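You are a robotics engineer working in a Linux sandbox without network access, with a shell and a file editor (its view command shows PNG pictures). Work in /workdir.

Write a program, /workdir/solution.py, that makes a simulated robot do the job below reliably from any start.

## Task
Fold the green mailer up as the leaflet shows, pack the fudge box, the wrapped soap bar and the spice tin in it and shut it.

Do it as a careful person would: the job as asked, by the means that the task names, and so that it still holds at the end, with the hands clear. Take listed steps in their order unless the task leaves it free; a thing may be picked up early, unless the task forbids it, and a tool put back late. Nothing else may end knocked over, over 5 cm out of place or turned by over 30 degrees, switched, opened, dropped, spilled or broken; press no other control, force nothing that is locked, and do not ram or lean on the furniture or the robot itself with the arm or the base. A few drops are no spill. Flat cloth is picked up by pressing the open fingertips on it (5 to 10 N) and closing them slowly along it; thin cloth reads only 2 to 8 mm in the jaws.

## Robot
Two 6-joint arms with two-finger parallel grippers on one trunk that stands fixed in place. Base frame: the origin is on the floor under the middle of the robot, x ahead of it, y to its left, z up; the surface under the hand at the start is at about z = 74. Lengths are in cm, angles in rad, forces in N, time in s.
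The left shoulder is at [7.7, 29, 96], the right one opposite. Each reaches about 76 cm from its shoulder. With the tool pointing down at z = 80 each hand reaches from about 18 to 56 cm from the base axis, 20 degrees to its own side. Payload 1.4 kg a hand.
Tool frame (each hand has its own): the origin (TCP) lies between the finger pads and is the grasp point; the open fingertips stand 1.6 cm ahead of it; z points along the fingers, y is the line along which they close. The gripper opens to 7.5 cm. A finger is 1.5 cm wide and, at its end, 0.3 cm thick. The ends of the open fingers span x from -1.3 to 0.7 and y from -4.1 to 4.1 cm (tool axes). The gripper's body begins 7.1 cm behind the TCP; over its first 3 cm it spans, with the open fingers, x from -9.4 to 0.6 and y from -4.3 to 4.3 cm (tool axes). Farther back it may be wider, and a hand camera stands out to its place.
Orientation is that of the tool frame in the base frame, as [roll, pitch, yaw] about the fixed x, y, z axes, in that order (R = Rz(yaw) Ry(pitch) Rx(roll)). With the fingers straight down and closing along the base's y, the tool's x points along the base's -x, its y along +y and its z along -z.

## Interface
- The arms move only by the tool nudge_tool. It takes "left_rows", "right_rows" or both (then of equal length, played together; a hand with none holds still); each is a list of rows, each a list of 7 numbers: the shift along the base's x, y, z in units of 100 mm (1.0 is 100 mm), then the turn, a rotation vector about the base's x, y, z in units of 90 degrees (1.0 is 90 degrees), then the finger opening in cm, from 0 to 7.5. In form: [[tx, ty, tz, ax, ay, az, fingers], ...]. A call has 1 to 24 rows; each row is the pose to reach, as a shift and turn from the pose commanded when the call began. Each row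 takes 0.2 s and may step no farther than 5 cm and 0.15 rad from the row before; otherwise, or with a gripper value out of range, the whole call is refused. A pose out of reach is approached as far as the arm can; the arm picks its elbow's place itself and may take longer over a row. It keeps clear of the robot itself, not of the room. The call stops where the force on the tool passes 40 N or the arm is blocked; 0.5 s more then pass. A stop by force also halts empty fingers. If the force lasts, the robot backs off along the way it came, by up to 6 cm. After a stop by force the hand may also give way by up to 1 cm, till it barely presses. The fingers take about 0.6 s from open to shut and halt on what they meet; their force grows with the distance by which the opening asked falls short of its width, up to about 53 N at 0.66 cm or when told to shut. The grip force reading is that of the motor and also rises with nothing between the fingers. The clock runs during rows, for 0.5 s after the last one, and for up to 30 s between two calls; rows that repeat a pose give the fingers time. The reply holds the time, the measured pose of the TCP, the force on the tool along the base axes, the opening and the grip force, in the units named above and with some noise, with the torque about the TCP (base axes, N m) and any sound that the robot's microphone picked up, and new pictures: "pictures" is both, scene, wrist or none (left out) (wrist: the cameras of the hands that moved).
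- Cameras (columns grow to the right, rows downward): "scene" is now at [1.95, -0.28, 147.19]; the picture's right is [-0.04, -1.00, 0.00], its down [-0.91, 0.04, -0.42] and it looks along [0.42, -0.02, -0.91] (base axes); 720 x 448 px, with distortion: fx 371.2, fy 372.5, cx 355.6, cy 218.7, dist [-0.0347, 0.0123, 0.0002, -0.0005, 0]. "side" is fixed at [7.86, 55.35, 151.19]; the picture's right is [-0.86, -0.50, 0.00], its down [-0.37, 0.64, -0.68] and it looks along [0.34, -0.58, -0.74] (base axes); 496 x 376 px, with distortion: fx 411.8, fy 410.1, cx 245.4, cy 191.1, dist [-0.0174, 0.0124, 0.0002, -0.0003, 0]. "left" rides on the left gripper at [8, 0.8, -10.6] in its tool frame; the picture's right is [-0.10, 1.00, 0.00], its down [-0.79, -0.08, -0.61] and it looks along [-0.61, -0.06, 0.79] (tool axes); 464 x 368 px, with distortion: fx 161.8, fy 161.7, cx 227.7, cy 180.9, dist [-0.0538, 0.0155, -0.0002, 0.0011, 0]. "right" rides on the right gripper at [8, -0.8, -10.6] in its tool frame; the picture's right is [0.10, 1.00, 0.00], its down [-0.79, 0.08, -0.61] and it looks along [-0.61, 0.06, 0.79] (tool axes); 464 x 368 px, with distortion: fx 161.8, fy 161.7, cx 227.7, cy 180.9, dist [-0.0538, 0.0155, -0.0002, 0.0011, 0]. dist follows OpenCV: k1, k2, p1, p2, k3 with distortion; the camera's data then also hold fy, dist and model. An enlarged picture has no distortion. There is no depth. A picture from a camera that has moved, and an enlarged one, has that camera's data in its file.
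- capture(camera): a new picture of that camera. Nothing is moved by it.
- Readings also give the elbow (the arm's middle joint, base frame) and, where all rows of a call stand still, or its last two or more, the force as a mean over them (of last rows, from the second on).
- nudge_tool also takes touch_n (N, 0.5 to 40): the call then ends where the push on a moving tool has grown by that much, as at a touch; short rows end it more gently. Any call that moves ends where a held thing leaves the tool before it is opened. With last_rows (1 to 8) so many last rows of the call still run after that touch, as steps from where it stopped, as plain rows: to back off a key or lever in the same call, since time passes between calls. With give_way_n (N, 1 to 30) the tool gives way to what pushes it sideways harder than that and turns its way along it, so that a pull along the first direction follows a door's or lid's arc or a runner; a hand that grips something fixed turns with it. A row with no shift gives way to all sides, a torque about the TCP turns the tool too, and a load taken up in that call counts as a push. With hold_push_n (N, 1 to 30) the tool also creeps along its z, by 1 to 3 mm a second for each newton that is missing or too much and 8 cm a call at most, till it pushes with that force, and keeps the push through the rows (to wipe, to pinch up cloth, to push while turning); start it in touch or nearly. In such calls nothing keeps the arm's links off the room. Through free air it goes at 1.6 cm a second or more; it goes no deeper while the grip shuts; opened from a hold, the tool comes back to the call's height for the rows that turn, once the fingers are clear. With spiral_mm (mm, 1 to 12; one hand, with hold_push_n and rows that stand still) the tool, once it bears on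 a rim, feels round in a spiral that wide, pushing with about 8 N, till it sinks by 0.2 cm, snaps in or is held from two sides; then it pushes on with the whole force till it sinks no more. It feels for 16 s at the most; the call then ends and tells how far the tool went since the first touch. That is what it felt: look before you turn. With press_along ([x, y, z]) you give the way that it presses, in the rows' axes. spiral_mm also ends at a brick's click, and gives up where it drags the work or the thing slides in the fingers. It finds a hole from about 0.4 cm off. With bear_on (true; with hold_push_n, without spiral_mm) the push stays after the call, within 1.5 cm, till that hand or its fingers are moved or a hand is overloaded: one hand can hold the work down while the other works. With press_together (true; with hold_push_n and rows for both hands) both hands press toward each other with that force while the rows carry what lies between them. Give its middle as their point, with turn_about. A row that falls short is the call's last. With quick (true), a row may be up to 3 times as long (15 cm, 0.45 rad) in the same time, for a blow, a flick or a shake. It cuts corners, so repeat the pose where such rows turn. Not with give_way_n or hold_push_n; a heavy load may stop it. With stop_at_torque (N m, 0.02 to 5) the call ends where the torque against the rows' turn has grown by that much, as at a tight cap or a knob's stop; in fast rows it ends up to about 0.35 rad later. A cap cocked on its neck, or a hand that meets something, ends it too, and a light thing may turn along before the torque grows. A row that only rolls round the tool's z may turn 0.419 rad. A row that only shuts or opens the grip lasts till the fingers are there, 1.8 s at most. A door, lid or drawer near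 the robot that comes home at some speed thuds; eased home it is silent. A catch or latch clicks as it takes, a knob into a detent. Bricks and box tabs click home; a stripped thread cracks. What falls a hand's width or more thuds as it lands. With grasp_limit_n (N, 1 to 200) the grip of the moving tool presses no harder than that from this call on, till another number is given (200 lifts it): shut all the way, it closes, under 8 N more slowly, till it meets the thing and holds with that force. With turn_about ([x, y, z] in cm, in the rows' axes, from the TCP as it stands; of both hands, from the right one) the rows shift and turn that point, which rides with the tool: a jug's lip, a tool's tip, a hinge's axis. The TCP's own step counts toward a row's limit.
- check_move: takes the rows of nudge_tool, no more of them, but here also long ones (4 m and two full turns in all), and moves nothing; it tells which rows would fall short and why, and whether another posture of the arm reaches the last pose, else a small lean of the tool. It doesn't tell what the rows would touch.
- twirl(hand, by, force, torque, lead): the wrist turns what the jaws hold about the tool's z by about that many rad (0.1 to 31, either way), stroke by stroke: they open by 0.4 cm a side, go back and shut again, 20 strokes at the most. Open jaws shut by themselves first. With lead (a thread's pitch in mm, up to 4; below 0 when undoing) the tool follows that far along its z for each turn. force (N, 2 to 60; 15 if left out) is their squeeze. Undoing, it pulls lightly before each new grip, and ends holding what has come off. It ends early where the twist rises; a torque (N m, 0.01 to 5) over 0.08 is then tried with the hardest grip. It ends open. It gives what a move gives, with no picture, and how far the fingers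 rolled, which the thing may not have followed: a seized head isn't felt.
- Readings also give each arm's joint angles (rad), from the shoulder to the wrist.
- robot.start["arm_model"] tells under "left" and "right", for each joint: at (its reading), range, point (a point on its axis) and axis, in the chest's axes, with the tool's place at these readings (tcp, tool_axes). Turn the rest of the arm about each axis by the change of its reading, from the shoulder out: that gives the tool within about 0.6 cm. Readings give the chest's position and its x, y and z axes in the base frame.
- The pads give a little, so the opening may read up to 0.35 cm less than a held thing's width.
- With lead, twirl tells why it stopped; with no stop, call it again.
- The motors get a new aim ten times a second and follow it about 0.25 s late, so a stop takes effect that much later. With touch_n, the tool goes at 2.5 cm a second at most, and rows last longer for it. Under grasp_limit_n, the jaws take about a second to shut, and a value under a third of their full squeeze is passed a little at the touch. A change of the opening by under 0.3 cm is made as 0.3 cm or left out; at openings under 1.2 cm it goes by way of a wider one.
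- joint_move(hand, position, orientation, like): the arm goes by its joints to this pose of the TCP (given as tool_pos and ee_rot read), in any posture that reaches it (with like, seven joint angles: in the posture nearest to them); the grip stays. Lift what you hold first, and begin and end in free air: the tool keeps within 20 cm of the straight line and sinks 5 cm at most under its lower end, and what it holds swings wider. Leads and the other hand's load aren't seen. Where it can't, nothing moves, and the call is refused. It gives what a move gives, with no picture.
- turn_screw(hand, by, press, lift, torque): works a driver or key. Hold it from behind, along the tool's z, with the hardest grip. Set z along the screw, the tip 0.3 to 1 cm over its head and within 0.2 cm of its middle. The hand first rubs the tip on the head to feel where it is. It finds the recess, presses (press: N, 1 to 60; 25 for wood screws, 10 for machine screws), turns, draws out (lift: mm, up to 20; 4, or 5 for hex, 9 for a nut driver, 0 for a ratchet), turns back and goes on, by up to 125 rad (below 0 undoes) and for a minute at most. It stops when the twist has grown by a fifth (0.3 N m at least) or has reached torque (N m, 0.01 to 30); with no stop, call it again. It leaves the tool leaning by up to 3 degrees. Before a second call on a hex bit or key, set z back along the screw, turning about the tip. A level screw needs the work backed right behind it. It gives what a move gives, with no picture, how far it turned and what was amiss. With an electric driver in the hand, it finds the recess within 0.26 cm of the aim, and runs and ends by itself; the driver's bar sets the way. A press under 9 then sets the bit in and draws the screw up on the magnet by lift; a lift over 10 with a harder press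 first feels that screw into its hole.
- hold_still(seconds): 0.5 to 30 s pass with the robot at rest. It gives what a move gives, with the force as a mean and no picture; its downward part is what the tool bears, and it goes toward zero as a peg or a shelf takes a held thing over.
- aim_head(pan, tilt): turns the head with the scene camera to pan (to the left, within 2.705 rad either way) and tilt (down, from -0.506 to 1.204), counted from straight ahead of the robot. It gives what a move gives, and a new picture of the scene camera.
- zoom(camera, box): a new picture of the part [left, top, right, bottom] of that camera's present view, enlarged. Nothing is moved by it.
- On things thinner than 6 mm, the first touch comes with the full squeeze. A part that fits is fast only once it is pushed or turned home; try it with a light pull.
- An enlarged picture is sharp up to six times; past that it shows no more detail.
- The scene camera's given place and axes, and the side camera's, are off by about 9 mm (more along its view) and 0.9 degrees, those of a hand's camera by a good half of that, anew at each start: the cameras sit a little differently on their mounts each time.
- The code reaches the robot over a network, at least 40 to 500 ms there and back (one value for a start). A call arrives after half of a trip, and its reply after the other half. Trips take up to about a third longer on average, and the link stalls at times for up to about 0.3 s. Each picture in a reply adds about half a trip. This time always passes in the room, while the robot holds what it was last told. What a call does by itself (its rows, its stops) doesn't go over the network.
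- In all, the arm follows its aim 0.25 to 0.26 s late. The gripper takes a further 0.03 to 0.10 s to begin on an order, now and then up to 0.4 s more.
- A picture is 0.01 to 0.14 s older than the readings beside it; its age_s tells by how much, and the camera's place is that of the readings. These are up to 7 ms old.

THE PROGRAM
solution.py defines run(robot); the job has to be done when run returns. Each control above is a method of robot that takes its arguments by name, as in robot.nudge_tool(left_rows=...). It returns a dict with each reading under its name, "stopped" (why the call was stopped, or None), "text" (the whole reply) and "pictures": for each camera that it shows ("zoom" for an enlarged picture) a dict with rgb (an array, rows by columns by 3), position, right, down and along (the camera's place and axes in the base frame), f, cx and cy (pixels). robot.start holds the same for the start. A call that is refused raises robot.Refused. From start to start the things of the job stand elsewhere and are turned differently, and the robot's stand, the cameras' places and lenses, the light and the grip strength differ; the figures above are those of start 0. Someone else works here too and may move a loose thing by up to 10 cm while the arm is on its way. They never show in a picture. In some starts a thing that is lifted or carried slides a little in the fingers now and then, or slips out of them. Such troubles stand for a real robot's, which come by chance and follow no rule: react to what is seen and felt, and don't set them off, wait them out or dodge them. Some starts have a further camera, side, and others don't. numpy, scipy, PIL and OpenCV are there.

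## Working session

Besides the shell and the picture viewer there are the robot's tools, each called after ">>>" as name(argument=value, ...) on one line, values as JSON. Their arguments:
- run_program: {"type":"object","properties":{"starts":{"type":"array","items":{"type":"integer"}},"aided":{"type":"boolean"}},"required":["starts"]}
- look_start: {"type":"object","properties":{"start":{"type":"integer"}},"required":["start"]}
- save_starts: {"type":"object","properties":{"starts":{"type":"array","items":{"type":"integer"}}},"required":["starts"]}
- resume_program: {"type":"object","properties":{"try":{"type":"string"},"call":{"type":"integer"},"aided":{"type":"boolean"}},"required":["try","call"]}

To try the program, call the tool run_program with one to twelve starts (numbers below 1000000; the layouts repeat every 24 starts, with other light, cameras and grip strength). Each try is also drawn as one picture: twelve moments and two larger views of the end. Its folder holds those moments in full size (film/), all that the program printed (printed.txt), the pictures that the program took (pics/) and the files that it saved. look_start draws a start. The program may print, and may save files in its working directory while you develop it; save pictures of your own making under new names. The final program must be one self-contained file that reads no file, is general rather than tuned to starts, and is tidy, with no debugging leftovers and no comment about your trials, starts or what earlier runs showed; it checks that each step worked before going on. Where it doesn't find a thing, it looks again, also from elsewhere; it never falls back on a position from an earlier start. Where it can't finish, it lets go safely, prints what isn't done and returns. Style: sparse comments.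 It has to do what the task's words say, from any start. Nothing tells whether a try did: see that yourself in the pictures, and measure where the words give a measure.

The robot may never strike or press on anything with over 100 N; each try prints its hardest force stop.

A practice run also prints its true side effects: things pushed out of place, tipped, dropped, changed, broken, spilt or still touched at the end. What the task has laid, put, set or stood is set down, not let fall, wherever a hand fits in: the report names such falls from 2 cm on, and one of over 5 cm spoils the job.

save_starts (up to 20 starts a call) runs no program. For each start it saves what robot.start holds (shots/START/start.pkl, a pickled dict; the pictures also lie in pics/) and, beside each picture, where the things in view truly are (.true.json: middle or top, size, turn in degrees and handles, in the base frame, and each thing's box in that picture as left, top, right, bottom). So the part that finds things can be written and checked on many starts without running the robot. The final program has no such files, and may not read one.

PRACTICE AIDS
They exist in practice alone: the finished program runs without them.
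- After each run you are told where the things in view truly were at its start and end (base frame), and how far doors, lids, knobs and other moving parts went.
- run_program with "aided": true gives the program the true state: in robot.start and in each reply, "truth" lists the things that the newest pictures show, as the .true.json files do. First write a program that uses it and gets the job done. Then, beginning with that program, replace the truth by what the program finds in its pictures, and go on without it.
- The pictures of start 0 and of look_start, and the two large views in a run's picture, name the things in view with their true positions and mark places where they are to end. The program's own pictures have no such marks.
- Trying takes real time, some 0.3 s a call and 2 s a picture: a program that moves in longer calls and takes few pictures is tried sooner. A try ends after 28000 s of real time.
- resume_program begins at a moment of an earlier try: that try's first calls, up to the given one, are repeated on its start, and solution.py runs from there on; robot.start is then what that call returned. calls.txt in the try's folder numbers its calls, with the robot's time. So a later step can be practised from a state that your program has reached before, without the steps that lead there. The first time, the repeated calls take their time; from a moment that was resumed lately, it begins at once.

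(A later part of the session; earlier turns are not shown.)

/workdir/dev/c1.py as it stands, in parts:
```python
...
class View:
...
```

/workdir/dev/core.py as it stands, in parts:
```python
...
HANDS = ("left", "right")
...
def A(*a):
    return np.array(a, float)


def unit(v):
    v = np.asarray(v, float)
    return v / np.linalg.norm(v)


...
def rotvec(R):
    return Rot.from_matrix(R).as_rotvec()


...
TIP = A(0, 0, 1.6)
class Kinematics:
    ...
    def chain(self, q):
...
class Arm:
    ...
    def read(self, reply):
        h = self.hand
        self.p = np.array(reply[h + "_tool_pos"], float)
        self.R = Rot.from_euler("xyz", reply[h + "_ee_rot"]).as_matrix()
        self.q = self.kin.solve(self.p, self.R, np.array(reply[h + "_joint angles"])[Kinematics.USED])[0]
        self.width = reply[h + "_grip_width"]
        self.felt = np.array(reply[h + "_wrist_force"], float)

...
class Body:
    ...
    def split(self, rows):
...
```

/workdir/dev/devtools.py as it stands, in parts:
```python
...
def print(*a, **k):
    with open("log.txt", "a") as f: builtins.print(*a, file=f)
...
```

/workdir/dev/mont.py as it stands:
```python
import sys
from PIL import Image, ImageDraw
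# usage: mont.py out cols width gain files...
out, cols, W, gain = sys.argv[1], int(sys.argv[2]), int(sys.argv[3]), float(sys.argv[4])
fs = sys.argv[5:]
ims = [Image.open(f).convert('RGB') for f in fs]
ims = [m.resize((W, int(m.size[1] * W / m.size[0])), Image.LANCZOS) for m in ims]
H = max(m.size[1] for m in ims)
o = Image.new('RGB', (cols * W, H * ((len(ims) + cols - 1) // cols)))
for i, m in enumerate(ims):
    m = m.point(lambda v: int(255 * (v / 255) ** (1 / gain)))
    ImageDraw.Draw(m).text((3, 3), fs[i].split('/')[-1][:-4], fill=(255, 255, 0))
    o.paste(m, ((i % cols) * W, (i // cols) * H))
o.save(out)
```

```bash
cd /workdir && cat > dev/c4.py <<'E'
exec(open('/workdir/dev/c1.py').read().split('if __name__')[0])
res = pickle.load(open('pics/c1.pkl', 'rb'))
d = pickle.load(open('runs/078_start7/calib.pkl', 'rb')); print(d["start"]["arm_model"]["left"])
def prep(st, h):
    d = pickle.load(open(f'runs/078_start{st}/calib.pkl', 'rb'))
    K = Kinematics(d["start"]["arm_model"][h], np.array(d["start"]["chest position"]))
    rows = []
    for s, r in zip(d["shots"], res[st]["shots"]):
        if s["h"] != h: continue
        v = View(s["pic"]); p, R, pts, ax = K.chain(s["q"]); c = v.p; g = A(0, 0, -1); tip = p + R @ TIP
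        tw = lambda a, o: (np.r_[np.cross(a, c - o), a], np.cross(a, tip - o))
        tr = lambda a: (np.r_[a, 0, 0, 0], a)
        cam = lambda t: (t[0], np.zeros(3))
        E = np.eye(3); F = {}
        F["off"] = [tw(a, o) for a, o in zip(ax, pts)]
        F["mountT"] = [cam(tr(a)) for a in R.T]; F["mountR"] = [cam(tw(a, c)) for a in R.T]
        F["T"] = [tr(a) for a in E]; F["B"] = [tw(a, pts[0]) for a in E[:2]]
        masses = [(p + R @ A(-2, 0, -12), 1.0, 6), ((pts[3] + pts[2]) / 2, 1.2, 3), ((pts[1] + pts[2]) / 2, 1.5, 2)]
        M = np.zeros((6, 3))
        for cm, mass, n in masses: M[:n] += np.cross(cm - pts[:n], g) * mass * 9.81 / 100
        tau = (M * ax).sum(1)
        F["sag"] = [tuple(x * t for x in f) for f, t in zip(F["off"], tau)]
        F["sagsign"] = [tuple(x * np.tanh(t / 0.1) for x in f) for f, t in zip(F["off"], tau)]
        F["bend"] = [tw(M[i] - ax[i] * tau[i], pts[i]) for i in range(6)]
        F["lash"] = [tuple(x * t for x in f) for f, t in zip(F["off"], np.sign(s["lead"]))]
        F["gain"] = [tuple(x * t for x in f) for f, t in zip(F["off"], s["q"] - K.at)]
        F["len"] = [tr(unit(pts[2] - pts[1])), tr(unit(pts[3] - pts[2])), tr(unit(pts[4] - pts[3]) if np.linalg.norm(pts[4] - pts[3]) > .1 else ax[3])]
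        F["twist"] = [tw(np.cross(ax[i], ax[i + 1]) if np.linalg.norm(np.cross(ax[i], ax[i + 1])) > 0.5 else unit(pts[i + 1] - pts[i]), pts[i + 1]) for i in range(5)]
        rows.append((F, np.r_[r["pose"][0] - c, rotvec(r["pose"][1] @ v.R.T)]))
    return rows
D = {(st, h): prep(st, h) for st in (7, 11, 2) for h in HANDS}
SIG = dict(off=0.04, mountT=0.5, mountR=0.008, T=1, B=0.02, sag=0.01, sagsign=0.01, bend=0.01, lash=0.003, gain=0.02, len=0.4, twist=0.01)
W = A(10, 10, 10, 300, 300, 300)
def solve(rows, use):
    sig = np.concatenate([[SIG[k]] * len(rows[0][0][k]) for k in use])
    J = np.vstack([np.array([f[0] for k in use for f in F[k]]).T * W[:, None] for F, y in rows]); y = np.concatenate([y * W for F, y in rows])
    return np.linalg.solve(J.T @ J + np.diag(sig ** -2.), J.T @ y)
base = ["off", "mountT", "mountR", "T"]
if __name__ == "__main__":
  for extra in ([], ["B"], ["sag"], ["sagsign"], ["bend"], ["lash"], ["gain"], ["len"], ["twist"], ["B", "lash"], ["B", "sag"], ["B", "len"], ["B", "gain"], ["B", "twist"], ["bend", "sag", "lash"], ["bend", "sag", "lash", "len"], ["B", "sag", "lash", "len"], list(SIG)[4:]):
    use = base + extra; e = []
    for rows in D.values():
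        for i in range(1, 15):
            x = solve(rows[:i] + rows[i + 1:], use); F, y = rows[i]
            e.append(y - np.array([f[0] for k in use for f in F[k]]).T @ x)
    e = np.array(e); print(extra, f"{np.sqrt((e[:, :3] ** 2).sum(1).mean()):.3f} {np.degrees(np.sqrt((e[:, 3:] ** 2).sum(1).mean())):.3f}  med {np.median(np.linalg.norm(e[:, :3], axis=1)):.3f}")
  use = base + ["bend", "sag", "lash", "len", "B"]
  for key, rows in D.items():
    x = solve(rows, use); i = 0; s = str(key)
    for k in use: n = len(rows[0][0][k]); s += f" {k}{np.round(x[i:i+n] * (1 if k in ('T', 'mountT', 'len') else 57.3), 2)}"; i += n
    print(s)
E
python3 dev/c4.py
```

```text
{'at': [0.76393, 0.28205, 0.0, 1.38422, 1.46904, 1.55945, 0.75276], 'range': [[-2.58309, 3.01942], [-1.53589, 2.05949], [0.0, 0.0], [0.03491, 3.05433], [-1.53589, 1.53589], [0.03491, 3.10669], [-2.05949, 2.05949]], 'point': [[6.0, 30.0, -4.09], [7.44, 28.61, 0.0], [7.44, 28.61, 0.0], [12.75, 23.53, 25.36], [30.77, 6.26, 28.99], [33.66, 3.5, 21.62], [30.79, 6.19, 18.06]], 'axis': [[0.0, 0.0, -1.0], [0.6918, 0.7221, 0.0], [0.0, 0.0, 0.0], [0.6918, 0.7221, 0.0], [0.6918, 0.7221, 0.0], [0.7221, -0.6918, 0.0062], [0.0034, 0.0125, 0.9999]], 'slides': [False, False, False, False, False, False, False], 'tcp': [26.35, 6.07, 4.98], 'tool_axes': [[-0.9999, 0.0113, 0.0033], [0.0113, 0.9999, -0.0126], [-0.0034, -0.0125, -0.9999]]}
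[] 0.218 0.358  med 0.174
['B'] 0.187 0.283  med 0.151
['sag'] 0.224 0.334  med 0.189
['sagsign'] 0.220 0.341  med 0.180
['bend'] 0.221 0.339  med 0.187
['lash'] 0.207 0.381  med 0.172
['gain'] 0.225 0.359  med 0.180
['len'] 0.211 0.358  med 0.158
['twist'] 0.205 0.372  med 0.167
['B', 'lash'] 0.164 0.244  med 0.117
['B', 'sag'] 0.188 0.268  med 0.140
['B', 'len'] 0.184 0.283  med 0.139
['B', 'gain'] 0.184 0.301  med 0.139
['B', 'twist'] 0.182 0.290  med 0.141
['bend', 'sag', 'lash'] 0.216 0.355  med 0.178
['bend', 'sag', 'lash', 'len'] 0.204 0.343  med 0.169
['B', 'sag', 'lash', 'len'] 0.167 0.215  med 0.118
['B', 'sag', 'sagsign', 'bend', 'lash', 'gain', 'len', 'twist'] 0.165 0.226  med 0.122
(7, 'left') off[-0.86  0.22  0.78 -1.08 -1.83  0.43] mountT[-0.38  0.26  0.42] mountR[ 0.17 -0.19 -0.07] T[-0.21  0.18  0.08] bend[ 0.04  0.2  -0.07 -0.05 -0.19  0.14] sag[ 0.    0.    0.04  0.16  0.21 -0.09] lash[-0.13 -0.08  0.01 -0.02 -0.1  -0.06] len[ 0.13  0.09 -0.17] B[ 0.19 -1.15]
(7, 'right') off[ 0.55  0.18 -0.46 -0.77  1.29 -0.16] mountT[ 0.33 -0.51 -0.37] mountR[-0.28 -0.42  0.08] T[-0.44 -0.07 -0.24] bend[ 0.03 -0.05  0.12  0.01  0.05  0.09] sag[ 0.    0.01 -0.02  0.3   0.19  0.18] lash[-0.14 -0.04  0.03 -0.01 -0.07 -0.05] len[ 0.05  0.01 -0.05] B[-0.03 -0.79]
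(11, 'left') off[ 0.45  1.27 -0.28  3.01  1.68  1.98] mountT[-0.53 -0.07 -0.87] mountR[ 0.37 -0.18 -0.07] T[ 1.4  -0.1   0.05] bend[-0.1   0.25 -0.02  0.08  0.03 -0.05] sag[ 0.    0.13 -0.06  0.3   0.22 -0.14] lash[-0.05 -0.1  -0.05 -0.15 -0.05 -0.09] len[-0.13  0.02 -0.25] B[-0.05 -0.91]
(11, 'right') off[ 0.21  0.85 -0.25  2.54  1.54 -0.55] mountT[-0.95  0.38  0.54] mountR[ 0.3   0.11 -0.07] T[ 0.8   0.23 -0.33] bend[-0.1  -0.12  0.26 -0.09 -0.09  0.11] sag[ 0.    0.14 -0.12  0.31  0.24  0.07] lash[-0.12 -0.11 -0.03 -0.09 -0.07 -0.08] len[-0.05 -0.06 -0.14] B[-0.16 -0.84]
(2, 'left') off[ 0.29  0.74 -0.39  0.09 -0.52  2.62] mountT[-0.06  0.18 -0.15] mountR[ 0.74 -0.08 -0.14] T[-0.02  0.59 -0.09] bend[ 0.09  0.05  0.16 -0.03 -0.11  0.05] sag[ 0.   -0.06  0.05  0.41  0.36 -0.16] lash[-0.1  -0.04 -0.   -0.06 -0.07 -0.06] len[ 0.04  0.11 -0.07] B[ 0.15 -1.42]
(2, 'right') off[-0.12  0.19  0.11  0.1   0.52  2.35] mountT[ 0.84 -0.03 -0.37] mountR[-0.21 -0.76  0.09] T[-0.18 -0.1   0.25] bend[ 0.24  0.05  0.07 -0.13  0.02  0.25] sag[ 0.   -0.17  0.    0.36  0.19 -0.05] lash[-0.11 -0.09 -0.03 -0.06  0.01 -0.08] len[-0.02  0.21  0.08] B[ 0.05 -1.12]
```

```bash
cd /workdir
ls runs | tail -70 | tr '\n' ' '; ls runs/064_start7/pics | head -30 | tr '\n' ' '; grep -h "box" runs/064_start7/log.txt | head -5; cat runs/064_start7/pics/$(ls runs/064_start7/pics | grep json | tail -1)
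```

```text
016_start11 017_start7 018_start7 019_start7 020_start7 021_start7 022_start7 023_start7 024_start31 024_start55 024_start7 025_start7 026_start7 027_start7 028_start7 029_start7 030_start7 031_start7 032_start7 033_start7 034_start7 035_start7 036_start7 037_start7 038_start7 039_start7 040_start7 041_start7 042_start7 043_start7 044_start7 045_start7 046_start7 047_start7 048_start7 049_start7 050_start7 051_start7 052_start7 053_start7 054_start7 055_start7 056_start7 057_start7 058_start7 059_start7 060_start7 061_start7 062_start7 063_start7 064_start7 065_start7 066_start7 067_start7 068_start7 069_start7 070_start7 071_start7 072_start7 073_start7 074_start7 075_start7 076_start7 077_start11 077_start2 077_start7 077_start9 078_start11 078_start2 078_start7 254_zoom.json 254_zoom.png 260_zoom.json 260_zoom.png 261_zoom.json 261_zoom.png [191]  box [38.3, -0.1, 74.1] -91 tilt 0 | front=88 back=89 lid=-1 flap=-1? LO=90 LT=80? LI=101 LFE=90 LBE=90? LW=-0 RO=90 RT=44 RI=126 RFE=90 RBE=90 RW=-4
[192]  box [38.3, -0.1, 74.1] -91 tilt 0 | front=88 back=89 lid=-1 flap=-1? LO=90 LT=80? LI=101 LFE=90 LBE=90? LW=-0 RO=90 RT=50 RI=124 RFE=90 RBE=90 RW=-4
[193]  box [38.3, -0.1, 74.1] -91 tilt 0 | front=88 back=89 lid=-1 flap=-1? LO=90 LT=80? LI=101 LFE=90 LBE=90? LW=-0 RO=90 RT=60 RI=120 RFE=90 RBE=90 RW=-4
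[194]  box [38.3, -0.1, 74.1] -91 tilt 0 | front=88 back=89 lid=-1 flap=-1? LO=90 LT=80? LI=101 LFE=90 LBE=90? LW=-0 RO=90 RT=60 RI=120 RFE=90 RBE=90 RW=-4
[195]  box [38.3, -0.1, 74.1] -91 tilt 0 | front=88 back=89 lid=-1 flap=-1? LO=90 LT=80? LI=101 LFE=90 LBE=90? LW=-0 RO=90 RT=60 RI=119 RFE=90 RBE=90 RW=-4
{"position": [2.14, -0.04, 147.35], "right": [-0.0047, -1.0, 0.0], "down": [-0.8995, 0.0042, -0.437], "along": [0.437, -0.0021, -0.8995], "f": 1607.8, "cx": 374.8, "cy": 331.0, "age_s": 0.042}
```

```bash
cd /workdir && python3 - <<'E'
import json,glob,pickle,numpy as np
for n in range(24):
    T={}
    for f in sorted(glob.glob(f'shots/{n}/pics/*.true.json')):
        d=json.load(open(f)); d=d if isinstance(d,list) else d.get('things',d)
        for t in d: T.setdefault(t['name'],t)
    s=f"{n:2d} "
    for k,t in T.items():
        if k.startswith('green mailer '): continue
        c=t.get('centre') or t.get('top'); s+=f"{k.split()[-1][:5]}({c[0]:.0f},{c[1]:.0f},{t.get('yaw',0):.0f}) "
    print(s)
    if n==0: print([t for k,t in T.items() if not k.startswith('green mailer ')])
E
python3 dev/mont.py pics/m.png 4 420 1.2 $(for n in 0 1 2 3 4 5 6 8 9 10 12 13 14 15 17 19; do echo shots/$n/pics/000_scene.png; done)
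```

```text
 0 maile(35,8,-55) box(31,-31,-99) bar(43,-34,-107) tin(36,30,-105) 
[{'name': 'green mailer', 'centre': [34.6, 8.0, 74.1], 'size': [19.6, 11.3, 0.3], 'yaw': -55.0, 'tilt': 0, 'foot_top_z': [74.0, 74.3], 'box': [150, 85, 253, 190]}, {'name': 'fudge box', 'centre': [31.2, -31.0, 75.0], 'size': [7.5, 4.5, 2.0], 'yaw': -99.0, 'tilt': 0, 'foot_top_z': [74.0, 76.0], 'box': [-6, 155, 52, 178]}, {'name': 'wrapped soap bar', 'centre': [42.9, -33.5, 75.0], 'size': [7.0, 4.5, 2.0], 'yaw': -107.0, 'tilt': 0, 'foot_top_z': [74.0, 76.0], 'box': [34, 198, 74, 216]}, {'name': 'spice tin', 'centre': [35.7, 29.9, 75.0], 'size': [5.0, 5.0, 2.0], 'yaw': -105.0, 'tilt': 0, 'foot_top_z': [74.0, 76.0], 'box': [294, 118, 324, 146]}]
 1 maile(29,11,-101) box(27,-30,-68) bar(39,-24,-113) tin(33,37,-90) 
 2 maile(39,2,-86) box(35,-26,-60) bar(48,-25,-90) tin(45,35,-100) 
 3 maile(43,8,-143) box(34,-30,-93) bar(48,-30,-69) tin(44,34,-87) 
 4 maile(39,12,-144) box(33,-26,-95) bar(45,-25,-65) tin(41,34,-75) 
 5 maile(46,-4,-71) box(41,-42,-70) bar(53,-42,-89) tin(50,20,-77) 
 6 maile(28,-6,-70) box(29,-40,-67) bar(40,-34,-69) tin(32,27,-100) 
 7 maile(37,-3,-53) box(35,-34,-104) bar(49,-33,-94) tin(45,31,-104) 
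 8 maile(46,4,-74) box(42,-40,-93) bar(52,-34,-93) tin(51,26,-72) 
 9 maile(45,1,-94) box(42,-37,-56) bar(56,-39,-107) tin(46,28,-89) 
10 maile(36,2,-62) box(33,-40,-110) bar(44,-36,-74) tin(38,27,-77) 
11 maile(44,5,-90) box(37,-33,-104) bar(47,-29,-76) tin(42,32,-94) 
12 maile(46,5,-121) box(42,-35,-61) bar(52,-31,-90) tin(48,29,-87) 
13 maile(33,-8,-122) box(32,-38,-89) bar(42,-38,-102) tin(40,24,-83) 
14 maile(30,-7,-120) box(24,-34,-92) bar(37,-34,-62) tin(34,32,-53) 
15 maile(48,-6,-122) box(38,-37,-124) bar(54,-35,-76) tin(51,26,-77) 
16 maile(46,4,-107) box(41,-25,-110) bar(56,-22,-106) tin(50,41,-101) 
17 maile(29,-5,-82) box(28,-41,-92) bar(38,-44,-115) tin(32,22,-107) 
18 maile(40,-7,-65) box(35,-40,-102) bar(46,-44,-94) tin(45,23,-115) 
19 maile(33,-4,-139) box(23,-40,-81) bar(40,-39,-72) tin(32,25,-75) 
20 maile(42,-8,-55) box(38,-39,-89) bar(47,-35,-103) tin(43,24,-99) 
21 maile(41,-2,-58) box(38,-40,-105) bar(49,-36,-95) tin(44,28,-93) 
22 maile(46,-1,-94) box(41,-36,-117) bar(53,-29,-74) tin(51,30,-77) 
23 maile(34,-10,-107) box(31,-41,-68) bar(43,-43,-102) tin(37,20,-127) 
```

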